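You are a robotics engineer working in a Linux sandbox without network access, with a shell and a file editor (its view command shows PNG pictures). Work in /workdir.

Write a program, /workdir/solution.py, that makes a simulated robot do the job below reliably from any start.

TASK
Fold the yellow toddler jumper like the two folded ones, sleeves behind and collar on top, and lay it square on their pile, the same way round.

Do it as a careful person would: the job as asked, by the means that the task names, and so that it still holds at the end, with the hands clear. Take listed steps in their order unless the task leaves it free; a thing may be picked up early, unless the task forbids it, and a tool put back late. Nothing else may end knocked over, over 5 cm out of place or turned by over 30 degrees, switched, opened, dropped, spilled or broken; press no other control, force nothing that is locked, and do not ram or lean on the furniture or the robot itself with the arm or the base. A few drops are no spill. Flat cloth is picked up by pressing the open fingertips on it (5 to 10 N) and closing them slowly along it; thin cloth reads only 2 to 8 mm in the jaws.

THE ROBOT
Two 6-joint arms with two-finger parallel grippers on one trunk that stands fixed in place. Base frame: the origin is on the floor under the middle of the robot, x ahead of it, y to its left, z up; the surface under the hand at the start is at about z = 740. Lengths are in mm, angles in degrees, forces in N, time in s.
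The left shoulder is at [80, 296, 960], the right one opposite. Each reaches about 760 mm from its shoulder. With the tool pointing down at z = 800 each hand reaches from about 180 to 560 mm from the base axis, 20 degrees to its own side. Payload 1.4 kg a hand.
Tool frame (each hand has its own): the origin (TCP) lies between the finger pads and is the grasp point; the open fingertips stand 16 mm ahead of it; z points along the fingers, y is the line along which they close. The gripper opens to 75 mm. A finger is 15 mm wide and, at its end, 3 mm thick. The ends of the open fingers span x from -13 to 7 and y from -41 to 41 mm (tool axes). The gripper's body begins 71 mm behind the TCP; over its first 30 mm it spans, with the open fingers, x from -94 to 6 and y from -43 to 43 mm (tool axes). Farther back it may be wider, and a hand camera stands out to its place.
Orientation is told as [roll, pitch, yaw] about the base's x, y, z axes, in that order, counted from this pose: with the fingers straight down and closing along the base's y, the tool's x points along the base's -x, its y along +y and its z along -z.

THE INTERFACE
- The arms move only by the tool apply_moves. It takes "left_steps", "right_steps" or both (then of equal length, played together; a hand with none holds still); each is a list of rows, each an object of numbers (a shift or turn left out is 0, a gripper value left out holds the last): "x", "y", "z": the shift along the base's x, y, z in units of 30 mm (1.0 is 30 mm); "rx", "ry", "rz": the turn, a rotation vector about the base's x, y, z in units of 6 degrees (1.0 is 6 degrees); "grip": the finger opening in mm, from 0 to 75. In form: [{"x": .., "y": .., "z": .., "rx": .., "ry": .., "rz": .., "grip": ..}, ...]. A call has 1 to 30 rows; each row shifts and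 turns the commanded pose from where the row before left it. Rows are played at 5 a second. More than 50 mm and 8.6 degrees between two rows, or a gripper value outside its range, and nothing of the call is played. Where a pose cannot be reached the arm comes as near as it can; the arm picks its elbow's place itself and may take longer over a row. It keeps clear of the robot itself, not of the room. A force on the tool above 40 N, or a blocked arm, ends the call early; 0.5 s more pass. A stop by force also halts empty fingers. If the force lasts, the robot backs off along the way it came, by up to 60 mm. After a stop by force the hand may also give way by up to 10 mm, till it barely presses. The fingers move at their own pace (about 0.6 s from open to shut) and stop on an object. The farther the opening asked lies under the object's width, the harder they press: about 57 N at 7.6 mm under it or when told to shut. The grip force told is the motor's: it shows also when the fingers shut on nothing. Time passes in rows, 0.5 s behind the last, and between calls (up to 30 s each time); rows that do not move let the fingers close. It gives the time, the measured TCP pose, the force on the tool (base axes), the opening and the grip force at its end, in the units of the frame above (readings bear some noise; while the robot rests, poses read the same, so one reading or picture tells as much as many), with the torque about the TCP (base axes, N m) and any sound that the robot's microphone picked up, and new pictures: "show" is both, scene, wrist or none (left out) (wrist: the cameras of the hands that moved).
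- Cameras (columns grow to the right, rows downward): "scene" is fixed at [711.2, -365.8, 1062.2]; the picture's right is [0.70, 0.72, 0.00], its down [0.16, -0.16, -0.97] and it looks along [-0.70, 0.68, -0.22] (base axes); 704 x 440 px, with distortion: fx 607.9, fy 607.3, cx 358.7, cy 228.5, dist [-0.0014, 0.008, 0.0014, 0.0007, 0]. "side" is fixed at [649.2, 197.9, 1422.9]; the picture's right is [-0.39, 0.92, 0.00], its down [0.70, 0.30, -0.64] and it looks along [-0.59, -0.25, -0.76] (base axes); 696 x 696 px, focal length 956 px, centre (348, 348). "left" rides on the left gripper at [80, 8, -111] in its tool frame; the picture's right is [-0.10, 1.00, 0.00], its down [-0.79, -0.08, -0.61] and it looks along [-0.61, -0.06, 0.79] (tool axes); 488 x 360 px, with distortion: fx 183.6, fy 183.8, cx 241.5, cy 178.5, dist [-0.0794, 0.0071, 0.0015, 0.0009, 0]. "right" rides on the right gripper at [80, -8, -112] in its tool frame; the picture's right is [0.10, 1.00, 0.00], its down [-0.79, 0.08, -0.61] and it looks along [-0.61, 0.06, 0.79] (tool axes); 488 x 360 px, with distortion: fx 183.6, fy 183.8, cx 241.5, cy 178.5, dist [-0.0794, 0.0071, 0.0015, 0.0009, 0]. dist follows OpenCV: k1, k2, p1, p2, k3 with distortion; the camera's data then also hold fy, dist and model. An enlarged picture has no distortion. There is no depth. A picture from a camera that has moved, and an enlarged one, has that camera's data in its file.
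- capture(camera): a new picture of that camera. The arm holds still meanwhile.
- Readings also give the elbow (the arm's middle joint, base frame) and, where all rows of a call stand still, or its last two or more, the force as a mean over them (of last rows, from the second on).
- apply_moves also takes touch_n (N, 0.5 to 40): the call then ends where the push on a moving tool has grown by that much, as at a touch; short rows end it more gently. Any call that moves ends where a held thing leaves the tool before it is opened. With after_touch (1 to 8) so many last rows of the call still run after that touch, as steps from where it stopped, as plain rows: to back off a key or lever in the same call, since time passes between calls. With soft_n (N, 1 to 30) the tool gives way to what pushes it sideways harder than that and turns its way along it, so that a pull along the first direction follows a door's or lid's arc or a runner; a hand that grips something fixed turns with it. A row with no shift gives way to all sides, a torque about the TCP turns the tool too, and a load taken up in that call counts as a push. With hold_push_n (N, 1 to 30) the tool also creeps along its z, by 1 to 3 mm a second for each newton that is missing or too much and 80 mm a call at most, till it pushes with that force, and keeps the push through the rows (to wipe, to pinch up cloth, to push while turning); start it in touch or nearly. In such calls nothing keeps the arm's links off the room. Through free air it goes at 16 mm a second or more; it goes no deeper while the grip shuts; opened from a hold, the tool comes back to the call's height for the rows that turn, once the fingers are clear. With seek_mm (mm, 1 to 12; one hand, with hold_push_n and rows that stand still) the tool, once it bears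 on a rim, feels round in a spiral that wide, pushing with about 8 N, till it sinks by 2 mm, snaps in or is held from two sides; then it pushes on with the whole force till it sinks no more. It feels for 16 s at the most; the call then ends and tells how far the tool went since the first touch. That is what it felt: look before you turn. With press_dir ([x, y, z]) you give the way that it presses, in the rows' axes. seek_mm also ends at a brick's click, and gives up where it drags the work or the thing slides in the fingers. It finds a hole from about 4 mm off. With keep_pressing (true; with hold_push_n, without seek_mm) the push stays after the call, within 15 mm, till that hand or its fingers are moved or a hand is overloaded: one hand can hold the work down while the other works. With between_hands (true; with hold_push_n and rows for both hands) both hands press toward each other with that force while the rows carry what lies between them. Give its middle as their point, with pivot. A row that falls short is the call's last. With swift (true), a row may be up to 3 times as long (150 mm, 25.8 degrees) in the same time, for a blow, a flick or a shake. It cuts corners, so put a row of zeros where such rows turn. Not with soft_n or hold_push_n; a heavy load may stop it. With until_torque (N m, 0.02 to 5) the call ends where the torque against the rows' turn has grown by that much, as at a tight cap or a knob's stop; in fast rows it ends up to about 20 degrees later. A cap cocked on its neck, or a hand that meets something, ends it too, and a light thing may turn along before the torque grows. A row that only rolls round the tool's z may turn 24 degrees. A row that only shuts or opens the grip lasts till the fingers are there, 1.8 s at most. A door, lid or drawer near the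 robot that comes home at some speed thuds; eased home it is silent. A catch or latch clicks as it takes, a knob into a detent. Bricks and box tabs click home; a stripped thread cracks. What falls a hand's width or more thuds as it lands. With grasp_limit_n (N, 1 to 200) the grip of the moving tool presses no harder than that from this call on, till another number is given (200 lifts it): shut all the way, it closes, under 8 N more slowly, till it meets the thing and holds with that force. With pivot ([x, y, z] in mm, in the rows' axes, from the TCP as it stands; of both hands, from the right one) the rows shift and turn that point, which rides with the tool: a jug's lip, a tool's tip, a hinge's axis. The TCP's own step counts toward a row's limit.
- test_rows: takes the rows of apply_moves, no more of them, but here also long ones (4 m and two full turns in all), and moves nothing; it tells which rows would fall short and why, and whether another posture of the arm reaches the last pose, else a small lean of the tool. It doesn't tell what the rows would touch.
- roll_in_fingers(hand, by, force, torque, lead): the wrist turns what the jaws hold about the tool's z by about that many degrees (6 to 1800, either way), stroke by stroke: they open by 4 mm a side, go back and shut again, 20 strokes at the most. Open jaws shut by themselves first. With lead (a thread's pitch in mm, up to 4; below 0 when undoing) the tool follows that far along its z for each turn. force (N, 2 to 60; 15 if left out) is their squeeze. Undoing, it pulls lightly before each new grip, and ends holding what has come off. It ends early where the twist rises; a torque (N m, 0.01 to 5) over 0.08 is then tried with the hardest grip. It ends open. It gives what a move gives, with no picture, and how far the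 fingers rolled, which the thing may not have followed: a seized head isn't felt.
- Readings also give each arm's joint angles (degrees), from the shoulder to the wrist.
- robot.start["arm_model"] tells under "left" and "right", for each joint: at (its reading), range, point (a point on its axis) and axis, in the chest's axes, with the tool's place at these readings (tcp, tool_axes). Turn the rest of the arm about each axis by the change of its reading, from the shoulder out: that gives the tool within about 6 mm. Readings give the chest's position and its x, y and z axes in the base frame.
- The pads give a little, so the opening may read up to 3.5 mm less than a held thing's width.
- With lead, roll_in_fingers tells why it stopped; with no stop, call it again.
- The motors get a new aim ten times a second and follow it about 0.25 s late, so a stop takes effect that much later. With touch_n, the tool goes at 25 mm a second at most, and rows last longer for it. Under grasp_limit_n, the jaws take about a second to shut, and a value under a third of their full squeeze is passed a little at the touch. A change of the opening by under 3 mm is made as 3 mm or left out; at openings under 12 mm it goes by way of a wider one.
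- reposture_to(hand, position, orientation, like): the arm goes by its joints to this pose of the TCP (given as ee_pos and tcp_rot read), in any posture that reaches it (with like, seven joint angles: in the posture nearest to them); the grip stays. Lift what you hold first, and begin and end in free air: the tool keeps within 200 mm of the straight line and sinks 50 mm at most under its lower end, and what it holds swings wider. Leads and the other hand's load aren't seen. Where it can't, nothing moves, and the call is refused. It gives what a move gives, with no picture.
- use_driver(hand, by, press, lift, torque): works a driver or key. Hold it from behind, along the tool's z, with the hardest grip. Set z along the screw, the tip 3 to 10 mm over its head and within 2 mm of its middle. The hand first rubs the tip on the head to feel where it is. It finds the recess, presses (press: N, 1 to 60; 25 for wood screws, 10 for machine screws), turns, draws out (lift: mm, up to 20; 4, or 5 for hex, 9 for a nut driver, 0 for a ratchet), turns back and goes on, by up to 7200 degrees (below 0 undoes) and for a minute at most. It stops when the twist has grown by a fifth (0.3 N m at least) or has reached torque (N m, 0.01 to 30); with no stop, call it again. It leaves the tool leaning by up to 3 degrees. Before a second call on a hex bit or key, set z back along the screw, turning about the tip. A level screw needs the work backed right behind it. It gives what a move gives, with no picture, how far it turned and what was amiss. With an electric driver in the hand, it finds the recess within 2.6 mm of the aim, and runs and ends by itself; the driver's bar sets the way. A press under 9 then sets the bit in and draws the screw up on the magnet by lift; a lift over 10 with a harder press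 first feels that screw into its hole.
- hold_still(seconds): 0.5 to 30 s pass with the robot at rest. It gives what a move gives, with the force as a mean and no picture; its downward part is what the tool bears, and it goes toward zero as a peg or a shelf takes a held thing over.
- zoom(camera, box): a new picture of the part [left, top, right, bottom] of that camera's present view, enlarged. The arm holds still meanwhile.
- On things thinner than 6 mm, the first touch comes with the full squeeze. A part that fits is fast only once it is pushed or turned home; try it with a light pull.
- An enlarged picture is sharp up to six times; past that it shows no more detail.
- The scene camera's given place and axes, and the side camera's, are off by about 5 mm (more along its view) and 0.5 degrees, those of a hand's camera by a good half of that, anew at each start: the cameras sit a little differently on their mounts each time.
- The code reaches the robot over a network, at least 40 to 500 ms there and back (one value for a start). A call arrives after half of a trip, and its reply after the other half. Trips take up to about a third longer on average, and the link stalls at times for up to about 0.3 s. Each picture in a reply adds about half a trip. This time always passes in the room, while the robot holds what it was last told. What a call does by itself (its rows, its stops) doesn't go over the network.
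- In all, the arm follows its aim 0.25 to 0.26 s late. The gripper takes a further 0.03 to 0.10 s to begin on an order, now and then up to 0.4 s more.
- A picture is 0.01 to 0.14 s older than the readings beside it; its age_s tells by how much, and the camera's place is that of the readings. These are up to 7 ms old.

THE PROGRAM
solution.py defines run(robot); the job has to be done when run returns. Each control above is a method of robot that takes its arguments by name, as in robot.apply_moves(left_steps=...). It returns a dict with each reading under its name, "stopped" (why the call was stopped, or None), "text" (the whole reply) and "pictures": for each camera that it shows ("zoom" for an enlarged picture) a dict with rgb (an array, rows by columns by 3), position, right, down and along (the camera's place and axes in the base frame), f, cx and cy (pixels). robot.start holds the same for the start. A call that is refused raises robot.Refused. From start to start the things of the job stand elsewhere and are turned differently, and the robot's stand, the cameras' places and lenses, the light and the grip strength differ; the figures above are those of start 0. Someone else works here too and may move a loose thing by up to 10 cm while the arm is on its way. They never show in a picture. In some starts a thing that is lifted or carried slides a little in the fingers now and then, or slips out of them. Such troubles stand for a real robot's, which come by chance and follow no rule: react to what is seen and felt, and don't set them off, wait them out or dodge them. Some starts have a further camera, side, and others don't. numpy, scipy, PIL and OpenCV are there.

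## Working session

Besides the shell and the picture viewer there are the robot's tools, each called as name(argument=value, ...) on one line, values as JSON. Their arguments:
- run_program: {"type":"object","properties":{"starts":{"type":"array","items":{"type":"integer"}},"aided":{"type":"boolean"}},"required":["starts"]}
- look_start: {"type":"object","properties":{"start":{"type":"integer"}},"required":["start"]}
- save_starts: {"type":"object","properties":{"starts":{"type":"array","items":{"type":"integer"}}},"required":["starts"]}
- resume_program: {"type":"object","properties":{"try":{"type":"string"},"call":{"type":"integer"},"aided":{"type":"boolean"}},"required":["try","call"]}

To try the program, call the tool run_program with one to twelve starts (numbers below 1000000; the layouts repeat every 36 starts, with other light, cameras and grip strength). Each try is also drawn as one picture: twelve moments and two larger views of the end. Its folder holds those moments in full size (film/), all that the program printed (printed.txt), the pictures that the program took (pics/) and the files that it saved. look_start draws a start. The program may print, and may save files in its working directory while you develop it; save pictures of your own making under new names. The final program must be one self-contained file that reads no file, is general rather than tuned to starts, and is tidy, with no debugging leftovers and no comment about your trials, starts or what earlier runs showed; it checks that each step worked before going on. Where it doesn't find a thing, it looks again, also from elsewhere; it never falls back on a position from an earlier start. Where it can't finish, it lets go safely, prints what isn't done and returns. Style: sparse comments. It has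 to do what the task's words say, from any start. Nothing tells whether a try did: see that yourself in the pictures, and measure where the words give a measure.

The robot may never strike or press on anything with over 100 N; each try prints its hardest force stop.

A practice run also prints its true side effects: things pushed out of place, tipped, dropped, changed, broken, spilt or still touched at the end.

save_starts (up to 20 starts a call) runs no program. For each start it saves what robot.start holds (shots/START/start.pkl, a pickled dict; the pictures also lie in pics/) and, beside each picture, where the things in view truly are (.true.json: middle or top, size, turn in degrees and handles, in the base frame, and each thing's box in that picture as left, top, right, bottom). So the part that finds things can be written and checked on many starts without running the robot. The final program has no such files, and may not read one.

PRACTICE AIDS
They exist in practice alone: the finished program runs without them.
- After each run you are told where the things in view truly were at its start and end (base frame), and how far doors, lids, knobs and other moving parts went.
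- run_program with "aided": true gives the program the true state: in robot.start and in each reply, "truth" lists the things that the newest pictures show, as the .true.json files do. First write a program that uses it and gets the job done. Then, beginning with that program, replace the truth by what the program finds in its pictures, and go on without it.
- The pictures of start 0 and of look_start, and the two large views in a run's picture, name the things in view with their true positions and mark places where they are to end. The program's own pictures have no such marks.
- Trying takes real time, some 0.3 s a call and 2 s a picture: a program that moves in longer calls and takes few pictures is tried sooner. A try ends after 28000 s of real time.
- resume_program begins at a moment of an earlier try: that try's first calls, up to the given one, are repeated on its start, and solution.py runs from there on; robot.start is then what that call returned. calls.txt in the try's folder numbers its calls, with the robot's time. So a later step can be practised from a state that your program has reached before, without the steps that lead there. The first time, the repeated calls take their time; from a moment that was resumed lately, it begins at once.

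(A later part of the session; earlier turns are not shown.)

```bash
cd /workdir/dev; cat core_rig.py core_arm.py devwrap.py vary.py build.sh
```

```text
PINCH = dict(rows=6, shut=4, sway=1.0)


class Stopped(Failed):
    pass


class Dropped(Stopped):
    pass


def between(a, b, k):
    return a[0] + k * (b[0] - a[0]), expm(k * logm(b[1] @ a[1].T)) @ a[1]


def apart(a, b, step, degrees):
    return max(np.linalg.norm(b[0] - a[0]) / step, np.degrees(np.linalg.norm(logm(b[1] @ a[1].T))) / degrees)


def tcp(pose):
    return pose[0] - pose[1] @ TIP, pose[1]


class Rig:
    """Turns fingertip paths into rows and keeps track of what has been commanded."""

    def __init__(self, robot):
        self.robot, self.state, self.white = robot, robot.start, {}
        chest = np.array(robot.start['chest position'], float)
        self.arms = {h: Arm(robot.start['arm_model'][h], chest) for h in SIDE}
        self.aim, self.sent = {}, {}
        self.resync(SIDE)

    def reading(self, hand):
        R = rpy(*self.state[hand + '_tcp_rot'])
        return np.array(self.state[hand + '_ee_pos'], float) + R @ TIP, R

    def pose(self, hand):
        read = self.reading(hand)
        return between(self.arms[hand].asked(*read), read, 2)

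    def resync(self, hands):
        for h in hands:
            self.aim[h], self.sent[h] = self.pose(h), self.reading(h)

    def holds(self, hand):
        return self.state[hand + '_grip_width'] > 0.8

    def play(self, frames, show=False):
        """Plays frames of ({hand: pose}, opening or None), a row each unless that is too long."""
        rows = {h: [] for h in frames[0][0]}
        for poses, grip in frames:
            asked = {h: self.arms[h].asked(*poses[h]) for h in rows}
            count = int(max(apart(tcp(self.sent[h]), tcp(asked[h]), 48, 8.4) for h in rows)) + 1
            for h in rows:
                (p, R), (p1, R1) = tcp(self.sent[h]), tcp(asked[h])
                step = np.r_[(p1 - p) / 30, np.degrees(logm(R1 @ R.T)) / 6] / count
                row = dict(zip(('x', 'y', 'z', 'rx', 'ry', 'rz'), map(float, step)))
                rows[h] += [row if grip is None else dict(row, grip=float(grip))] * count
                self.aim[h], self.sent[h] = poses[h], asked[h]
        total = len(next(iter(rows.values())))
        for i in range(0, total, 30):
            options = {h + '_steps': r[i:i + 30] for h, r in rows.items()}
            if show and i + 30 >= total:
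                options['show'] = 'wrist'
            self.state = self.robot.apply_moves(**options)
            if self.state['stopped'] or 'out of reach' in self.state['text']:
                self.resync(rows)
                why = self.state['stopped'] or 'out of reach'
                raise (Dropped if 'left the tool' in why else Stopped)(why)

    def move(self, *stations, step=45, grip=None, show=False, lean=None):
        """Leads the hands through stations of {hand: pose}, leaning them where the reach needs it."""
        frames, last = [], self.aim
        for poses in stations:
            count = int(max(apart(last[h], poses[h], step, 7.5) for h in poses)) + 1
            for i in range(1, count + 1):
                frame = {h: between(last[h], poses[h], i / count) for h in poses}
                frames.append(({h: (p, self.arms[h].leaned(p, R, lean)) for h, (p, R) in frame.items()}, grip))
            last = poses
        self.play(frames, show)

    def look(self, *stations, grip=0):
        views = []
        for poses in stations:
            self.move(poses, grip=grip, show=True)
            views += [View(self.state, h, self.arms[h], self.white) for h in poses]
        return views

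    def pinch(self, spots, opening=36, force=6):
        """Presses the open fingertips on the cloth at {hand: pose}, closes them slowly and lifts a little."""
        spots = {h: (p, self.arms[h].leaned(p, R, -Y)) for h, (p, R) in spots.items()}

        def frame(lift, share, sway=0):
            poses = {}
            for h, (p, R) in spots.items():
                lowest = min((R @ vec(x, 0, 0))[2] for x in (-6, 8))
                poses[h] = self.arms[h].pressing(p + (lift - lowest) * Z + sway * R[:, 1], R, -share * force * Z)
            return poses
        self.move(raised(spots, 30), grip=opening, lean=-Y)
        self.play([(frame(*a), opening) for a in ((15, 0), (8, 0), (3, 0), (0, 0.25), (0, 0.6), (0, 1))])
        widths, sway = [*np.linspace(opening, 13, PINCH['rows'])[1:], *[0] * PINCH['shut']], PINCH['sway']
        with suppress(Dropped):
            self.play([(frame(0, 1, sway * (-1) ** i), w) for i, w in enumerate(widths)])
        with suppress(Dropped):
            self.play([(frame(*a), 0) for a in ((0, 0.5), (0, 0), (8, 0), (18, 0))], show=True)
        return all(self.holds(h) for h in spots)

    def let_go(self, hands, opening, away):
        """Opens the fingers and draws back; the y of away counts toward each hand's own side."""
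        self.play([({h: self.aim[h] for h in hands}, opening)] * 2)
        self.move({h: (self.aim[h][0] + away * (1, SIDE[h], 1), self.aim[h][1]) for h in hands}, step=30)


def raised(poses, height):
    return {h: (p + height * Z, R) for h, (p, R) in poses.items()}


def pair(frame, s, w, height, pitch=0, yaw=0, tilt=0):
    """Mirrored poses of both hands; yaw takes their cameras outward, tilt takes their bodies away from the robot."""
    return {h: (frame.at(s, g * w, height), turn(Z, frame.yaw) @ turn(Y, tilt) @ rpy(0, pitch, -g * yaw))
            for h, g in SIDE.items()}
from contextlib import suppress

import numpy as np
import cv2
from scipy import ndimage
from scipy.optimize import least_squares
from scipy.spatial import cKDTree
from scipy.spatial.transform import Rotation

SIDE = {'left': 1, 'right': -1}
X, Y, Z = np.eye(3)
TIP = np.array([-3.0, 0.0, 16.0])                      # middle of the fingertips, tool frame
STIFFNESS = np.array([80, 80, 80, 10, 10, 10]) * 1e3   # joints, N mm per radian


def vec(*a):
    return np.array(a, float)


def unit(v):
    return v / np.linalg.norm(v)


def expm(v):
    return cv2.Rodrigues(np.asarray(v, float))[0]


def logm(R):
    return Rotation.from_matrix(R).as_rotvec()


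def turn(axis, degrees):
    return expm(np.radians(degrees) * unit(np.asarray(axis, float)))


def rpy(roll, pitch, yaw):
    return turn(Z, yaw) @ turn(Y, pitch) @ turn(X, roll) @ np.diag([-1.0, 1.0, -1.0])


class Arm:
    """Kinematics of one arm. A pose is (place of the fingertips, tool axes)."""
    JOINTS = [0, 1, 3, 4, 5, 6]

    def __init__(self, model, chest):
        pick = lambda key: np.array(model[key], float)[self.JOINTS]
        self.q0, self.limits = np.radians(pick('at')), np.radians(pick('range'))
        self.points = pick('point') + chest
        self.axes = np.array([unit(a) for a in pick('axis')])
        u, _, v = np.linalg.svd(np.array(model['tool_axes']).T)
        self.R0 = u @ v
        self.tip0 = np.array(model['tcp']) + chest + self.R0 @ TIP
        base, shoulder, elbow, bend, swing, roll = self.points
        wrist = roll + self.axes[5] * ((swing - roll) @ self.axes[5])
        self.wrist = self.R0.T @ (wrist - self.tip0)
        self.shoulder = complex(np.hypot(*(shoulder - base)[:2]), (shoulder - base)[2])
        self.links = np.linalg.norm([elbow - shoulder, bend - elbow, wrist - bend], axis=1)
        self.errors = np.zeros(12)    # of the joints, of the camera's place and of its axes
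        self.angles0 = self.angles(self.tip0, self.R0)
        self.signs = np.sign(self.angles(*self.forward(self.q0 + 0.01)[:2]) - self.angles0)

    def forward(self, q):
        """Pose at these joint angles, with each joint's place and axis."""
        R, t, points, axes = np.eye(3), np.zeros(3), [], []
        for p, a, dq in zip(self.points, self.axes, q - self.q0):
            points.append(R @ p + t)
            axes.append(R @ a)
            E = expm(a * dq)
            R, t = R @ E, R @ (p - E @ p) + t
        return R @ self.tip0 + t, R @ self.R0, np.array(points), np.array(axes)

    def angles(self, tip, R):
        d = tip + R @ self.wrist - self.points[0]
        out = unit(vec(d[0], d[1], 0))
        rise = np.arctan2(R[2, 2], R[:, 2] @ out)
        a, b, c = self.links
        span = complex(d @ out, d[2]) - c * np.exp(1j * rise) - self.shoulder
        cos = (abs(span) ** 2 - a * a - b * b) / (2 * a * b)
        if abs(cos) > 1:
            return None
        elbow = np.arccos(cos)
        upper = np.angle(span) + np.arctan2(b * np.sin(elbow), a + b * cos)
        normal = np.cos(rise) * Z - np.sin(rise) * out
        return vec(np.arctan2(d[1], d[0]), upper, elbow, upper - elbow - rise,
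                   np.arcsin(R[:, 2] @ vec(-out[1], out[0], 0)), np.arctan2(R[:, 1] @ normal, -R[:, 0] @ normal))

    def inverse(self, tip, R, margin=0.0):
        """Joint angles for a pose, or None if it lies out of reach."""
        angles = self.angles(tip, R)
        if angles is None:
            return None
        q = self.q0 + self.signs * (angles - self.angles0)
        inside = (q > self.limits[:, 0] + margin) & (q < self.limits[:, 1] - margin)
        return q if inside.all() else None

    def reaches(self, tip, R):
        out = unit((tip - self.points[0]) * (1, 1, 0))
        return all(self.inverse(tip + k * out, R, 0.05) is not None for k in (0, 8))

    def leaned(self, tip, R, axis=None):
        """The tool axes nearest to R, leaning away from the arm's base, that reach the tip."""
        if axis is None:
            axis = np.cross((tip - self.points[0]) * (1, 1, 0), Z)
        for degrees in range(80):
            lean = turn(axis, degrees) @ R
            if self.reaches(tip, lean):
                return lean
        raise Failed('a place is out of reach')

    def asked(self, tip, R):
        """The pose to ask for so that the hand truly comes to the one given."""
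        q = self.inverse(tip, R)
        return (tip, R) if q is None else self.forward(q - self.errors[:6])[:2]

    def pressing(self, tip, R, force):
        """The pose to ask for so that the soft joints press with this force at the pose given."""
        q = self.inverse(tip, R)
        _, _, points, axes = self.forward(q)
        return self.forward(q + np.cross(axes, tip - points) @ force / STIFFNESS)[:2]


class Failed(Exception):
    pass


import pickle, time, sys, traceback
SHOT_TAGS = ('turn_over', 'fold_in_half', 'lay_on_pile', 'turn_in')
class Proxy:
    """Development only: records every call."""
    def __init__(s, robot):
        s.r, s.start, s.log, s.Refused = robot, robot.start, [], getattr(robot, 'Refused', Exception)
        s.f = open('log.txt', 'w'); s.t0 = time.time(); s.rig = None; s.notes = []
    def say(s, *a):
        print(*a, file=s.f, flush=True)
    def where(s):
        f, names = sys._getframe(), []
        while f:
            if isinstance(f.f_locals.get('self'), Rig) and f.f_code.co_name[0] != '<': names.append(f.f_code.co_name)
            f = f.f_back
        return [n for n in names[::-1] if n not in ('do', 'play', 'move')] or ['do']
    def __getattr__(s, name):
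        def call(**kw):
            path = s.where(); tag = '/'.join(path)
            if hasattr(s.r, 'fake'): s.r.path = path
            res = getattr(s.r, name)(**kw)
            s.log.append((tag, dict(res), {h: a.errors.copy() for h, a in s.rig.arms.items()}))
            s.say('#%d' % len(s.log), tag, name, 't=%s' % res.get('clock'), 'real %.0f' % (time.time() - s.t0), res.get('stopped') or '')
            if name == 'apply_moves':
                for h in SIDE:
                    if h + '_steps' in kw:
                        R = rpy(*res[h + '_tcp_rot']); p = np.array(res[h + '_ee_pos']) + R @ TIP
                        s.say('   ', h[0], len(kw[h + '_steps']), 'tip', p.round(1), res[h + '_tcp_rot'], 'err', (p - s.rig.sent[h][0]).round(1), 'F', res[h + '_ft_force'], 'w', res[h + '_grip_width'], res[h + '_grasp_force'])
                for l in res['text'].split('\n'):
                    if not l.startswith(('clock', 'left_', 'right_', 'chest', 'left joints', 'right joints', 'stopped')): s.say('    |', l[:300])
                rows = kw.get('left_steps') or kw.get('right_steps')
                if path[-1] in SHOT_TAGS and 'grip' not in rows[0] and len(rows) > 3:
                    for cam in ('scene', 'side'):
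                        try: s.capture(camera=cam)
                        except s.Refused: pass
            return res
        return call
    def save(s):
        pickle.dump((s.start, s.log), open('log.pkl', 'wb'))

def note(*a):
    PROXY.say('NOTE', *a)

SCENES = {0: 711.2, 1: 642.3, 2: 608.5, 3: 141.8, 4: 494.3, 5: 115.1, 6: -108.7, 7: 718.9, 8: 383.6, 9: 40.8, 10: 153.7, 11: 551.3, 12: 687.3, 13: 462.9, 14: -75.1, 15: 298.0, 16: 764.2, 17: 732.0, 18: -42.6, 19: 800.8, 20: -16.2, 21: 793.6, 22: 762.4, 23: 409.5, 24: 203.9, 25: 34.7, 26: 201.6, 27: -261.1, 28: 739.7, 29: 713.3, 30: 709.6, 31: -131.7, 32: 337.0, 33: 248.3, 34: 130.2, 35: -43.2}
def run(robot):
    global PROXY
    PROXY = robot = Proxy(robot)
    job = robot.rig = Job(robot)
    x = robot.start['pictures']['scene']['position'][0]
    start = min(SCENES, key=lambda k: abs(SCENES[k] - x))
    vary(start if abs(SCENES[start] - x) < 0.2 else None)
    try:
        job.do()
    except Exception as e:
        tb = traceback.extract_tb(e.__traceback__)
        note('FAILED', repr(e)[:150], [(t.name, t.lineno) for t in tb[1:]])
        print('FAILED', len(robot.log), repr(e)[:90], [t.name for t in tb[2:]])
    finally:
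        robot.save()

def vary(start):
    if start is None: return
    k = start % 12
    FLIP.update(half=(100, 112)[k % 2], tilt=(0, -20)[k // 2 % 2])
    SIDES.update(extra=(0, 12, 24)[k % 3], near=(120, 140)[k // 6])
    note('variant', FLIP, SIDES)
#!/bin/sh
cd /workdir/dev; cat core_arm.py core_eye.py core_rig.py job.py devwrap.py vary.py > ../solution.py
```

```bash
cd /workdir/dev; cat core_eye.py
```

```text
TABLE = 740.0
CELL = 2.0
GRID = np.stack(np.meshgrid(np.arange(90, 820, CELL), np.arange(-820, 600, CELL), indexing='ij'), -1)
GRIPPER = np.array([(245, 141), (230, 141), (179, 224), (177, 245), (122, 259), (122, 312), (162, 337), (162, 360),
                    (323, 360), (338, 300), (338, 237), (303, 237), (295, 214)])    # in the right hand's picture
# Half the outline of the spread jumper: distance from the collar's top, distance from the middle line.
OUTLINE = np.array([(7, 0), (3, 26), (-5, 49), (8, 64), (21, 98), (40, 146), (50, 168), (65, 194), (87, 225),
                    (103, 245), (148, 288), (196, 334), (254, 385), (290, 354), (257, 297), (200, 211), (162, 152),
                    (248, 152), (309, 141), (333, 136), (373, 132), (373, 0)], float)
RIM = np.vstack([np.linspace(a, b, int(np.linalg.norm(b - a)), endpoint=False) for a, b in zip(OUTLINE, OUTLINE[1:])])
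RIM_OUT = np.gradient(RIM, axis=0)[:, ::-1] * (-1, 1)
RIM_OUT /= np.linalg.norm(RIM_OUT, axis=1)[:, None]
RIM_TREE = cKDTree(RIM)
ERROR_SIZES = np.r_[np.radians([1, 2.5, 3, 4, 3, 3]), [3] * 3, np.radians([0.35] * 3)]
CAMERA_SAG = np.r_[np.zeros(8), -2, 0, np.radians(-0.5), 0]


class Lie:
    """A frame on the table: s runs along the heading, w across it to the robot's left."""

    def __init__(self, x, y, heading):
        self.numbers, self.origin = vec(x, y, heading), vec(x, y)
        c, s = np.cos(np.radians(heading)), np.sin(np.radians(heading))
        self.axes = np.array([(c, s), np.sign(c) * vec(-s, c)])
        self.yaw = (heading + 90) % 180 - 90

    def at(self, s, w, height=0.0):
        return np.r_[self.origin + vec(s, w) @ self.axes, TABLE + height]

    def own(self, points):
        return (points[..., :2] - self.origin) @ self.axes.T

    def beyond(self, points):
        """How far points lie outside the outline of a jumper spread out in this frame."""
        own = self.own(points)
        own[..., 1] = abs(own[..., 1])
        distance, i = RIM_TREE.query(own)
        across = ((own - RIM[i]) * RIM_OUT[i]).sum(-1)
        return np.where(distance < 3, across, distance * np.sign(across))


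class View:
    """A hand camera's picture, sorted into the yellow jumper, the pink pile and the rest."""

    def __init__(self, state, hand, arm, white):
        picture = state['pictures'][hand]
        self.arm, self.place = arm, np.array(picture['position'], float)
        u, _, v = np.linalg.svd(np.c_[picture['right'], picture['down'], picture['along']])
        self.axes = u @ v
        self.lens = np.array([[picture['f'], 0, picture['cx']], [0, picture['fy'], picture['cy']], [0, 0, 1]])
        self.dist = np.array(picture['dist'], float)
        _, self.tool, points, axes = arm.forward(np.radians(state[hand + '_joint angles'])[arm.JOINTS])
        self.shifts, self.turns = np.cross(axes, self.place - points).T, axes.T

        rgb = cv2.GaussianBlur(picture['rgb'].astype(np.float32), (0, 0), 0.9)
        corners = GRIPPER if hand == 'right' else GRIPPER * (-1, 1) + (478, 0)
        free = cv2.fillPoly(np.ones(rgb.shape[:2], np.uint8), [corners.astype(np.int32)], 0) > 0
        if hand not in white:
            colours = rgb[free]
            blue = colours[:, 2] / (colours.sum(1) + 30)
            white[hand] = np.median(colours[blue >= np.median(blue)], axis=0)
        r, g, b = np.moveaxis(rgb / white[hand], -1, 0)
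        warm = 0.6 * r + 0.4 * g
        yellow = (warm - b) / (warm + b + 0.08) > 0.19
        pink = ((r - g) / (r + g + 0.08) > 0.06) & ~ndimage.binary_dilation(yellow, iterations=2)
        self.tints = {'jumper': warm - b, 'pile': r - g}
        self.masks = {'jumper': self.solid(yellow & free), 'pile': self.solid(pink & free)}
        self.known = free & (self.masks['jumper'] | self.masks['pile'] | (warm > 0.42))
        self.clear = ndimage.binary_erosion(free & (self.known | ndimage.binary_dilation(yellow | pink, iterations=3)), iterations=5)

    @staticmethod
    def solid(mask):
        """The mask without specks and without the holes that a print leaves."""
        for value, size in ((True, 150), (False, 2500)):
            labels, _ = ndimage.label(mask == value)
            mask = mask ^ ((labels > 0) & (np.bincount(labels.ravel())[labels] < size))
        return mask

    def camera(self, errors):
        place = self.place + self.shifts @ errors[:6] + self.tool @ errors[6:9]
        return place, expm(self.turns @ errors[:6] + self.tool @ errors[9:]) @ self.axes

    def edge_rays(self, kind):
        """Rays, in the camera's axes, through the places where the thing's tint has faded by half."""
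        mask = self.masks[kind]
        pixels = np.argwhere(mask & ~ndimage.binary_erosion(mask) & self.clear)[::4]
        if not len(pixels):
            return np.zeros((0, 3))
        slope = np.dstack(np.gradient(ndimage.gaussian_filter(mask.astype(float), 2)))[tuple(pixels.T)]
        out = -slope / (np.linalg.norm(slope, axis=1, keepdims=True) + 1e-9)
        across = pixels[:, None] + np.linspace(-3, 5, 17)[:, None] * out[:, None]
        tint = ndimage.map_coordinates(self.tints[kind], across.T, order=1, mode='nearest')
        inner, outer = tint[:2].mean(0), tint[-2:].mean(0)
        share = np.clip((tint - outer) / np.maximum(inner - outer, 1e-3), 0, 1).mean(0)
        pixels = pixels + (8.5 * share - 3.25)[:, None] * out
        flat = cv2.undistortPointsIter(pixels[:, None, ::-1].copy(), self.lens, self.dist, None, None, (3, 30, 1e-6))[:, 0]
        rays = np.c_[flat, np.ones(len(flat))]
        return rays[(rays @ self.axes[2]) / np.linalg.norm(rays, axis=1) < -0.45]

    def on_plane(self, rays, height, errors):
        place, axes = self.camera(errors)
        rays = rays @ axes.T
        return (place + rays * (TABLE + height - place[2]) / rays[:, 2:])[:, :2]

    def sample(self, image, z):
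        """The image as seen on the grid at this height, and how steeply each cell is seen."""
        place, axes = self.camera(self.arm.errors)
        rays = np.dstack([GRID - place[:2], np.full(GRID.shape[:2], z - place[2])])
        local = rays @ axes
        flat = local[..., :2] / np.maximum(local[..., 2:], 1)
        r2 = (flat ** 2).sum(-1, keepdims=True)
        pixels = flat * (1 + self.dist[0] * r2 + self.dist[1] * r2 ** 2) * np.diag(self.lens)[:2] + self.lens[:2, 2]
        seen = cv2.remap(image.astype(np.float32), pixels.astype(np.float32), None, cv2.INTER_LINEAR)
        return seen, (r2[..., 0] < 4) * -rays[..., 2] / np.linalg.norm(rays, axis=-1)


def top_view(views, kind, height):
    """The cells of the grid that the thing covers, each judged mostly by the views from right above it."""
    votes = np.zeros(GRID.shape[:2] + (2,))
    for view in views:
        seen, steep = view.sample(np.dstack([view.masks[kind], view.known]), TABLE + height)
        votes += seen * (steep > 0.3)[..., None] * steep[..., None] ** 10
    labels, count = ndimage.label(ndimage.binary_opening(votes[..., 0] > 0.5 * votes[..., 1] + 1e-9))
    if not count:
        return labels > 0
    return ndimage.binary_fill_holes(labels == 1 + np.bincount(labels.ravel())[1:].argmax())


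def rim_of(mask):
    return GRID[mask & ~ndimage.binary_erosion(mask)]


def softened(misses, scale):
    return np.sign(misses) * np.sqrt(np.log1p((misses / scale) ** 2))


def fit_lie(points, lie, scales=(25, 8, 3)):
    for scale in scales:
        lie = Lie(*least_squares(lambda p: softened(Lie(*p).beyond(points), scale), lie.numbers,
                                 x_scale=(1, 1, 0.3), max_nfev=25).x)
    return lie


def calibrate(views, lie, arms):
    """Finds the arms' and cameras' errors from views of the spread jumper, whose outline is known."""
    rays = [view.edge_rays('jumper') for view in views]
    errors_of = lambda p: dict(zip(arms, p[3:].reshape(len(arms), -1) * ERROR_SIZES + CAMERA_SAG))

    def misses(p):
        errors = errors_of(p)
        return Lie(*p[:3]).beyond(np.vstack([v.on_plane(r, 4, errors[v.arm]) for v, r in zip(views, rays)]))

    def cost(p, scale):
        tips = [arm.forward(arm.q0 + errors[:6])[0] - arm.tip0 for arm, errors in errors_of(p).items()]
        return np.r_[0.5 * softened(misses(p), scale), p[3:], np.ravel(tips) / 4]

    p = np.r_[lie.numbers, np.zeros(12 * len(arms))]
    for scale in (25, 10, 4, 2):
        p = least_squares(cost, p, args=(scale,), max_nfev=10).x
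    for arm, errors in errors_of(p).items():
        arm.errors = errors
    return Lie(*p[:3]), np.median(abs(misses(p)))


def edge_points(views, kind='jumper', height=4):
    return np.vstack([view.on_plane(view.edge_rays(kind), height, view.arm.errors) for view in views])
```

```bash
cd /workdir/dev; cat tv.py look.py fake.py; ls ../runs | tail -30; cat ../runs/013_start0/log.txt | grep NOTE
```

```text
"""tv.py RUN starts tag[:index] halfwidth scale [height] -> calibrated ortho mosaics of runs of consecutive look calls"""
import sys,pickle,glob
from sheet import tile,label,load,bright,fit
exec(open('core_arm.py').read()+open('core_eye.py').read())
def groups(run):
    st,log=load(run); out=[]; prev=None
    for i,(t,r,e) in enumerate(log,1):
        if t.endswith('look') and r.get('pictures'):
            if prev!=(t,i-1): out.append((t,i,[]))
            out[-1][2].append((r,e)); prev=(t,i)
    return st,out
def ortho(st,items,height,half,scale,xr=(170,690),yc=None,overlay=True):
    arms={h:Arm(st['arm_model'][h],np.array(st['chest position'])) for h in SIDE}; white={}; views=[]
    acc=np.zeros(GRID.shape[:2]+(3,)); best=np.zeros(GRID.shape[:2])
    for r,e in items:
        for h in SIDE:
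            if h in r['pictures']:
                arms[h].errors=e[h]; v=View(r,h,arms[h],white); views.append((v,r['pictures'][h]['rgb']/white[h]*190))
    m=top_view([v for v,_ in views],'jumper',height)
    P=GRID[m] if m.any() else GRID.reshape(-1,2)
    yc=(P[:,1].min()+P[:,1].max())/2 if yc is None else yc
    if xr is None: c=(P[:,0].min()+P[:,0].max())/2; xr=(c-half,c+half)
    xs=np.arange(xr[1],xr[0],-scale); ys=np.arange(yc+half,yc-half,-scale)
    G=globals()['GRID']; globals()['GRID']=np.stack(np.meshgrid(xs,ys,indexing='ij'),-1)
    acc=np.zeros(GRID.shape[:2]+(3,)); best=np.zeros(GRID.shape[:2])
    for v,rgb in views:
        seen,steep=v.sample(np.dstack([rgb,v.known|ndimage.binary_closing(v.known,iterations=4)]),TABLE+height); w=(seen[...,3]>0.99)*steep
        k=w>best; acc[k]=seen[...,:3][k]; best=np.maximum(best,w)
    globals()['GRID']=G
    a=np.clip(acc,0,255).astype(np.uint8)
    for x in range(100,900,100):
        i=int((xr[1]-x)/scale); cv2.line(a,(0,i),(12,i),(0,90,255),1); cv2.putText(a,str(x),(14,i+4),0,0.4,(0,90,255),1)
    for y in range(-900,900,100):
        j=int((yc+half-y)/scale); cv2.line(a,(j,0),(j,12),(0,90,255),1); cv2.putText(a,str(y),(j+2,22),0,0.4,(0,90,255),1)
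    if overlay:
        for x,y in rim_of(m)[::3]: cv2.circle(a,(int((yc+half-y)/scale),int((xr[1]-x)/scale)),0,(255,0,0),-1)
    return a
if __name__=='__main__':
    n,starts,tags=sys.argv[1],sys.argv[2].split(','),sys.argv[3].split(',')
    half,scale=float(sys.argv[4]),float(sys.argv[5]); height=float(sys.argv[6]) if len(sys.argv)>6 else 5
    ims=[]
    for s in starts:
        st,gs=groups(f'{n}_start{s}')
        for tag in tags:
            tag,_,k=tag.partition(':'); sel=[g for g in gs if tag in g[0]]
            if k: sel=sel[int(k):][:1]
            for t,i,items in sel:
                small=any(w in t for w in('packet','pile'))
                ims.append(label(ortho(st,items,68 if 'check_pile' in t else 18 if 'packet' in t else height,half,scale,None if small else (170,690)),f'{s} #{i} {t.split("/")[0]}'))
    tile(ims,1990)
import sys
from sheet import *
def get(run,tag,cams):
    return [(i,cam,r['pictures'][cam]) for i,(t,r,c) in enumerate(load(run)[1],1) if t==tag for cam in cams if cam in r.get('pictures',{})]
if __name__=='__main__':
    n,starts,tags,cams,H=sys.argv[1],sys.argv[2].split(','),sys.argv[3].split(','),sys.argv[4].split(','),int(sys.argv[5])
    ims=[]
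    for s in starts:
        log=load(f'{n}_start{s}')[1]
        for i,(t,r,c) in enumerate(log,1):
            if t in tags:
                for cam in cams:
                    if cam in r.get('pictures',{}):
                        a=bright(r['pictures'][cam]['rgb'],150)
                        if cam in('left','right'): a=a[::-1,::-1]
                        ims.append(label(fit(a,H),f'{s} #{i} {t} {cam[:2]}'))
    tile(ims,int(sys.argv[6]) if len(sys.argv)>6 else 1960)
import sys, pickle, os, json, glob, numpy as np, cv2
os.chdir('/tmp')
src=open(os.environ.get('SRC','/workdir/solution.py')).read()
PILES={2:(352,-454),4:(352,-554),7:(352,-454),12:(402,-454),30:(302,-554),33:(352,-554)}
class Fake:
    fake=True
    class Refused(Exception): pass
    def __init__(s,i,g):
        s.g=g; st=s.start=pickle.load(open(f'/workdir/shots/{i}/start.pkl','rb')); s.path=['']
        s.pile=PILES.get(i)
        for f in glob.glob(f'/workdir/shots/{i}/pics/*.true.json'):
            for t in json.load(open(f))['things']:
                if 'neck' in t: neck=t['neck']
                elif t['name'].startswith('folded') and t['centre'][2]>770: s.pile=t['centre'][:2]
        s.lie=g['Lie'](neck[0]+5,neck[1],180); s.half=g['OUTLINE']; s.z=742
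        s.arms={h:g['Arm'](st['arm_model'][h],np.array(st['chest position'])) for h in g['SIDE']}
        s.p={h:np.array(st[h+'_ee_pos'],float) for h in s.arms}; s.R={h:g['rpy'](*st[h+'_tcp_rot']) for h in s.arms}; s.w={h:75 for h in s.arms}
        s.mount={}
        for h in s.arms:
            pic=st['pictures'][h]; s.mount[h]=(s.R[h].T@(pic['position']-s.p[h]),s.R[h].T@np.c_[pic['right'],pic['down'],pic['along']])
        s.t=0; s.n=0
    def render(s,h):
        pic=dict(s.start['pictures'][h]); c=s.p[h]+s.R[h]@s.mount[h][0]; A=s.R[h]@s.mount[h][1]
        pic.update(position=c,right=A[:,0],down=A[:,1],along=A[:,2])
        K=np.array([[pic['f'],0,pic['cx']],[0,pic['fy'],pic['cy']],[0,0,1]])
        if not hasattr(s,'rays'+h):
            uv=np.stack(np.meshgrid(np.arange(488.),np.arange(360.)),-1).reshape(-1,1,2)
            u=cv2.undistortPointsIter(uv,K,pic['dist'],None,None,(3,30,1e-6))[:,0]; setattr(s,'rays'+h,np.c_[u,np.ones(len(u))].reshape(360,488,3))
        d=getattr(s,'rays'+h)@A.T; img=np.full((360,488,3),130,np.uint8)
        def paint(poly,z,col):
            m=np.zeros((2000,1000),np.uint8); cv2.fillPoly(m,[np.round(poly+(0,1000)).astype(np.int32)],1)
            P=c+d*((z-c[2])/np.minimum(d[...,2:],-1e-3))
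            img[cv2.remap(m,P[...,0].astype(np.float32),(P[...,1]+1000).astype(np.float32),cv2.INTER_NEAREST)>0]=col
        paint(np.array(s.pile)+np.array([(-92,-92),(92,-92),(92,92),(-92,92)]),785,(115,86,88))
        own=np.vstack([s.half,s.half[::-1]*(1,-1)]); paint(s.lie.origin+own@s.lie.axes,s.z,(91,73,35))
        pic['rgb']=img; return pic
    def apply_moves(s,show=None,**k):
        g=s.g; out=dict(s.start,stopped=None,text='',pictures={}); s.n+=1
        n=max(len(k.get(h+'_steps') or []) for h in s.arms); track={}
        for h in s.arms:
            rows=k.get(h+'_steps') or []
            assert len(rows)<=30
            track[h]=[] if rows else [s.shape(h)]*n
            for r in rows:
                dp=np.array([r.get(a,0) for a in 'xyz'])*30; dr=np.array([r.get(a,0) for a in ('rx','ry','rz')])*6
                assert np.linalg.norm(dp)<=50 and np.linalg.norm(dr)<=8.6
                s.p[h]=s.p[h]+dp; s.R[h]=g['expm'](np.radians(dr))@s.R[h]
                if s.arms[h].inverse(s.p[h]+s.R[h]@g['TIP'],s.R[h]) is None: print('  unreachable',s.path,h,s.p[h].round())
                cam=s.p[h]+s.R[h]@s.mount[h][0]
                if cam[2]<775+min(0,(s.p[h]+s.R[h]@g['TIP'])[2]-742) or (cam[2]<865 and cam[0]<200 and abs(cam[1])<400): print('  camera low',s.path,h,cam.round())
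                track[h].append(s.shape(h))
                if 'grip' in r:
                    if s.w[h]==0 and r['grip']>0 and s.p[h][2]<850: s.released(h)
                    s.w[h]=r['grip']
            q=s.arms[h].inverse(s.p[h]+s.R[h]@g['TIP'],s.R[h])
            out[h+'_ee_pos']=s.p[h].copy(); out[h+'_tcp_rot']=g['Rotation'].from_matrix(s.R[h]@np.diag([-1.,1,-1])).as_euler('xyz',degrees=True).round(3).tolist()
            if q is not None: out[h+'_joint angles']=np.insert(np.degrees(q),2,0)
            out[h+'_grip_width']=max(s.w[h],4)
            if show and rows: out['pictures'][h]=s.render(h)
        gap=min(np.min(np.linalg.norm(a[:,None,:3]-b[None,:,:3],axis=2)-a[:,None,3]-b[None,:,3]) for a,b in zip(track['left'],track['right']))
        if gap<25: print('  hands close %.0f'%gap,s.path,s.p['left'].round(),s.p['right'].round())
        s.t+=0.2*max(len(k.get(h+'_steps') or []) for h in s.arms)+0.8; out['clock']=round(s.t,1)
        s.last=out; return out
    def shape(s,h):
        g=s.g; p,R=s.p[h],s.R[h]
        own=[(0,0,0,12),(-15,0,-35,25)]+[(x,y,-86,17) for x in (-78,-45,-10) for y in (-28,0,28)]+[(0,0,-125,35),(0,0,-165,38),(80,0,-111,24),(40,0,-125,12)]
        out=[np.r_[p+R@np.array(o[:3]),o[3]] for o in own]
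        q=s.arms[h].inverse(p+R@g['TIP'],R)
        if q is not None:
            pts=s.arms[h].forward(q)[2]; w=p+R@g['TIP']+R@s.arms[h].wrist
            for a,b in ((pts[1],pts[2]),(pts[2],pts[3]),(pts[3],w)): out+=[np.r_[a+(b-a)*t,38] for t in np.linspace(0,1,7)]
        return np.array(out)
    def released(s,h):
        g=s.g; O=g['OUTLINE']; p=s.p[h]+s.R[h]@g['TIP']; rect=lambda a:np.array([(0,0),(0,92),(a,92),(a,0)],float)
        if 'turn_over' in s.path and h=='right':
            s.lie=g['Lie'](p[0]-50,(s.p['left'][1]+s.p['right'][1])/2,0); s.half=np.vstack([O[:6],[(80,185),(200,215),(290,210),(290,160),(230,152)],O[19:]])
        if 'turn_in' in s.path and h=='right' and p[0]>520: s.half=np.vstack([O[:4],[(25,92),(374,92),(374,0)]]); s.z=750
        if 'fold_in_half' in s.path and h=='right': s.lie=g['Lie'](*s.lie.at(200,0)[:2],0); s.half=rect(178); s.z=758
        if 'lay_on_pile' in s.path: s.lie=g['Lie'](s.pile[0]-90,s.pile[1],0); s.z=808
    def capture(s,**k): return dict(s.last,pictures={})
    def test_rows(s,**k): return dict(text='')
for i in map(int,sys.argv[1:]):
    g={}; exec(src,g); f=Fake(i,g); print('start',i); g['run'](f); print('  time',round(f.t),'calls',f.n)
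    if os.environ.get('V'): os.system('grep NOTE log.txt')
012_start4
012_start5
012_start6
012_start7
012_start8
012_start9
013_start0
013_start1
013_start10
013_start11
013_start2
013_start3
013_start4
013_start5
013_start6
013_start7
013_start8
013_start9
014_start0
014_start1
014_start10
014_start11
014_start2
014_start3
014_start4
014_start5
014_start6
014_start7
014_start8
014_start9
NOTE variant {'half': 108, 'twist': 30, 'far': 690, 'end': 285, 'tilt': 0, 'path': 'straight'} {'order': (110, -18, -18), 'opening': 32, 'bite': 11, 'roll': 20, 'repairs': 1} {'rows': 3, 'shut': 2, 'sway': 0}
NOTE FAILED Stopped('out of reach') [('do', 621), ('find_jumper', 468), ('look', 378), ('move', 373), ('play', 362)]
```

View /workdir/start0/pics/000_side.png

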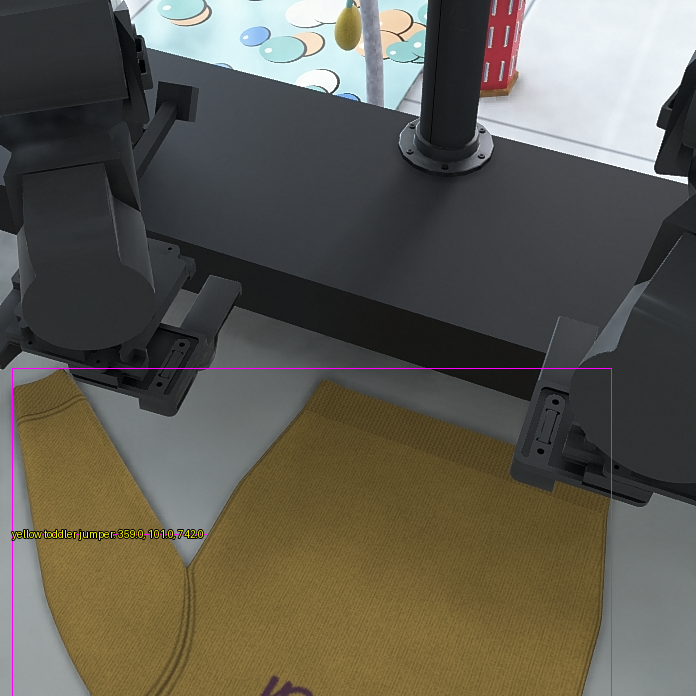

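```bash
cd /workdir/dev; python3 tv.py 014 0,1,2,3,4,5,6,7,8,9,10,11 fold_sides:0 260 1.1 6; cp ../v/a.png ../v/b.png; grep -h "NOTE variant" ../runs/014_start{0,1,2,3,4,5,6,7,8,9,10,11}/log.txt | cut -c1-130;  grep -h "NOTE variant" ../runs/013_start{0,1,2,3,4,5,6,7,8,9,10,11}/log.txt | cut -c1-230
```

```text
NOTE variant {'half': 100, 'twist': 0, 'far': 710, 'end': 285, 'tilt': 0, 'inset': 13} {'near': 120, 'back': 20, 'opening': 32, 'b
NOTE variant {'half': 112, 'twist': 0, 'far': 710, 'end': 285, 'tilt': 0, 'inset': 13} {'near': 120, 'back': 20, 'opening': 32, 'b
NOTE variant {'half': 100, 'twist': 0, 'far': 710, 'end': 285, 'tilt': -20, 'inset': 13} {'near': 120, 'back': 20, 'opening': 32, 
NOTE variant {'half': 112, 'twist': 0, 'far': 710, 'end': 285, 'tilt': -20, 'inset': 13} {'near': 120, 'back': 20, 'opening': 32, 
NOTE variant {'half': 100, 'twist': 0, 'far': 710, 'end': 285, 'tilt': 0, 'inset': 13} {'near': 120, 'back': 20, 'opening': 32, 'b
NOTE variant {'half': 112, 'twist': 0, 'far': 710, 'end': 285, 'tilt': 0, 'inset': 13} {'near': 120, 'back': 20, 'opening': 32, 'b
NOTE variant {'half': 100, 'twist': 0, 'far': 710, 'end': 285, 'tilt': -20, 'inset': 13} {'near': 140, 'back': 20, 'opening': 32, 
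NOTE variant {'half': 112, 'twist': 0, 'far': 710, 'end': 285, 'tilt': -20, 'inset': 13} {'near': 140, 'back': 20, 'opening': 32, 
NOTE variant {'half': 100, 'twist': 0, 'far': 710, 'end': 285, 'tilt': 0, 'inset': 13} {'near': 140, 'back': 20, 'opening': 32, 'b
NOTE variant {'half': 112, 'twist': 0, 'far': 710, 'end': 285, 'tilt': 0, 'inset': 13} {'near': 140, 'back': 20, 'opening': 32, 'b
NOTE variant {'half': 100, 'twist': 0, 'far': 710, 'end': 285, 'tilt': -20, 'inset': 13} {'near': 140, 'back': 20, 'opening': 32, 
NOTE variant {'half': 112, 'twist': 0, 'far': 710, 'end': 285, 'tilt': -20, 'inset': 13} {'near': 140, 'back': 20, 'opening': 32, 
NOTE variant {'half': 108, 'twist': 30, 'far': 690, 'end': 285, 'tilt': 0, 'path': 'straight'} {'order': (110, -18, -18), 'opening': 32, 'bite': 11, 'roll': 20, 'repairs': 1} {'rows': 3, 'shut': 2, 'sway': 0}
NOTE variant {'half': 108, 'twist': 30, 'far': 690, 'end': 285, 'tilt': 0, 'path': 'near'} {'order': (110, -18, -18), 'opening': 32, 'bite': 11, 'roll': 20, 'repairs': 1} {'rows': 6, 'shut': 4, 'sway': 1.0}
NOTE variant {'half': 108, 'twist': 0, 'far': 690, 'end': 285, 'tilt': 0, 'path': 'far'} {'order': (110, -18, -18), 'opening': 32, 'bite': 11, 'roll': 20, 'repairs': 1} {'rows': 3, 'shut': 2, 'sway': 0}
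NOTE variant {'half': 108, 'twist': 30, 'far': 690, 'end': 285, 'tilt': 0, 'path': 'straight'} {'order': (160, -18, -18), 'opening': 32, 'bite': 11, 'roll': 20, 'repairs': 1} {'rows': 6, 'shut': 4, 'sway': 1.0}
NOTE variant {'half': 108, 'twist': 30, 'far': 690, 'end': 285, 'tilt': 0, 'path': 'near'} {'order': (160, -18, -18), 'opening': 32, 'bite': 11, 'roll': 20, 'repairs': 1} {'rows': 3, 'shut': 2, 'sway': 0}
NOTE variant {'half': 108, 'twist': 0, 'far': 690, 'end': 285, 'tilt': 0, 'path': 'far'} {'order': (160, -18, -18), 'opening': 32, 'bite': 11, 'roll': 20, 'repairs': 1} {'rows': 6, 'shut': 4, 'sway': 1.0}
NOTE variant {'half': 108, 'twist': 30, 'far': 690, 'end': 285, 'tilt': 0, 'path': 'straight'} {'order': (-18, 120, -18), 'opening': 32, 'bite': 11, 'roll': 20, 'repairs': 1} {'rows': 3, 'shut': 2, 'sway': 0}
NOTE variant {'half': 108, 'twist': 30, 'far': 690, 'end': 285, 'tilt': 0, 'path': 'near'} {'order': (-18, 120, -18), 'opening': 32, 'bite': 11, 'roll': 20, 'repairs': 1} {'rows': 6, 'shut': 4, 'sway': 1.0}
NOTE variant {'half': 108, 'twist': 0, 'far': 690, 'end': 285, 'tilt': 0, 'path': 'far'} {'order': (-18, 120, -18), 'opening': 32, 'bite': 11, 'roll': 20, 'repairs': 1} {'rows': 3, 'shut': 2, 'sway': 0}
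NOTE variant {'half': 108, 'twist': 30, 'far': 690, 'end': 285, 'tilt': 0, 'path': 'straight'} {'order': (220, -18, 100), 'opening': 32, 'bite': 11, 'roll': 20, 'repairs': 1} {'rows': 6, 'shut': 4, 'sway': 1.0}
NOTE variant {'half': 108, 'twist': 30, 'far': 690, 'end': 285, 'tilt': 0, 'path': 'near'} {'order': (220, -18, 100), 'opening': 32, 'bite': 11, 'roll': 20, 'repairs': 1} {'rows': 3, 'shut': 2, 'sway': 0}
NOTE variant {'half': 108, 'twist': 0, 'far': 690, 'end': 285, 'tilt': 0, 'path': 'far'} {'order': (220, -18, 100), 'opening': 32, 'bite': 11, 'roll': 20, 'repairs': 1} {'rows': 6, 'shut': 4, 'sway': 1.0}
```

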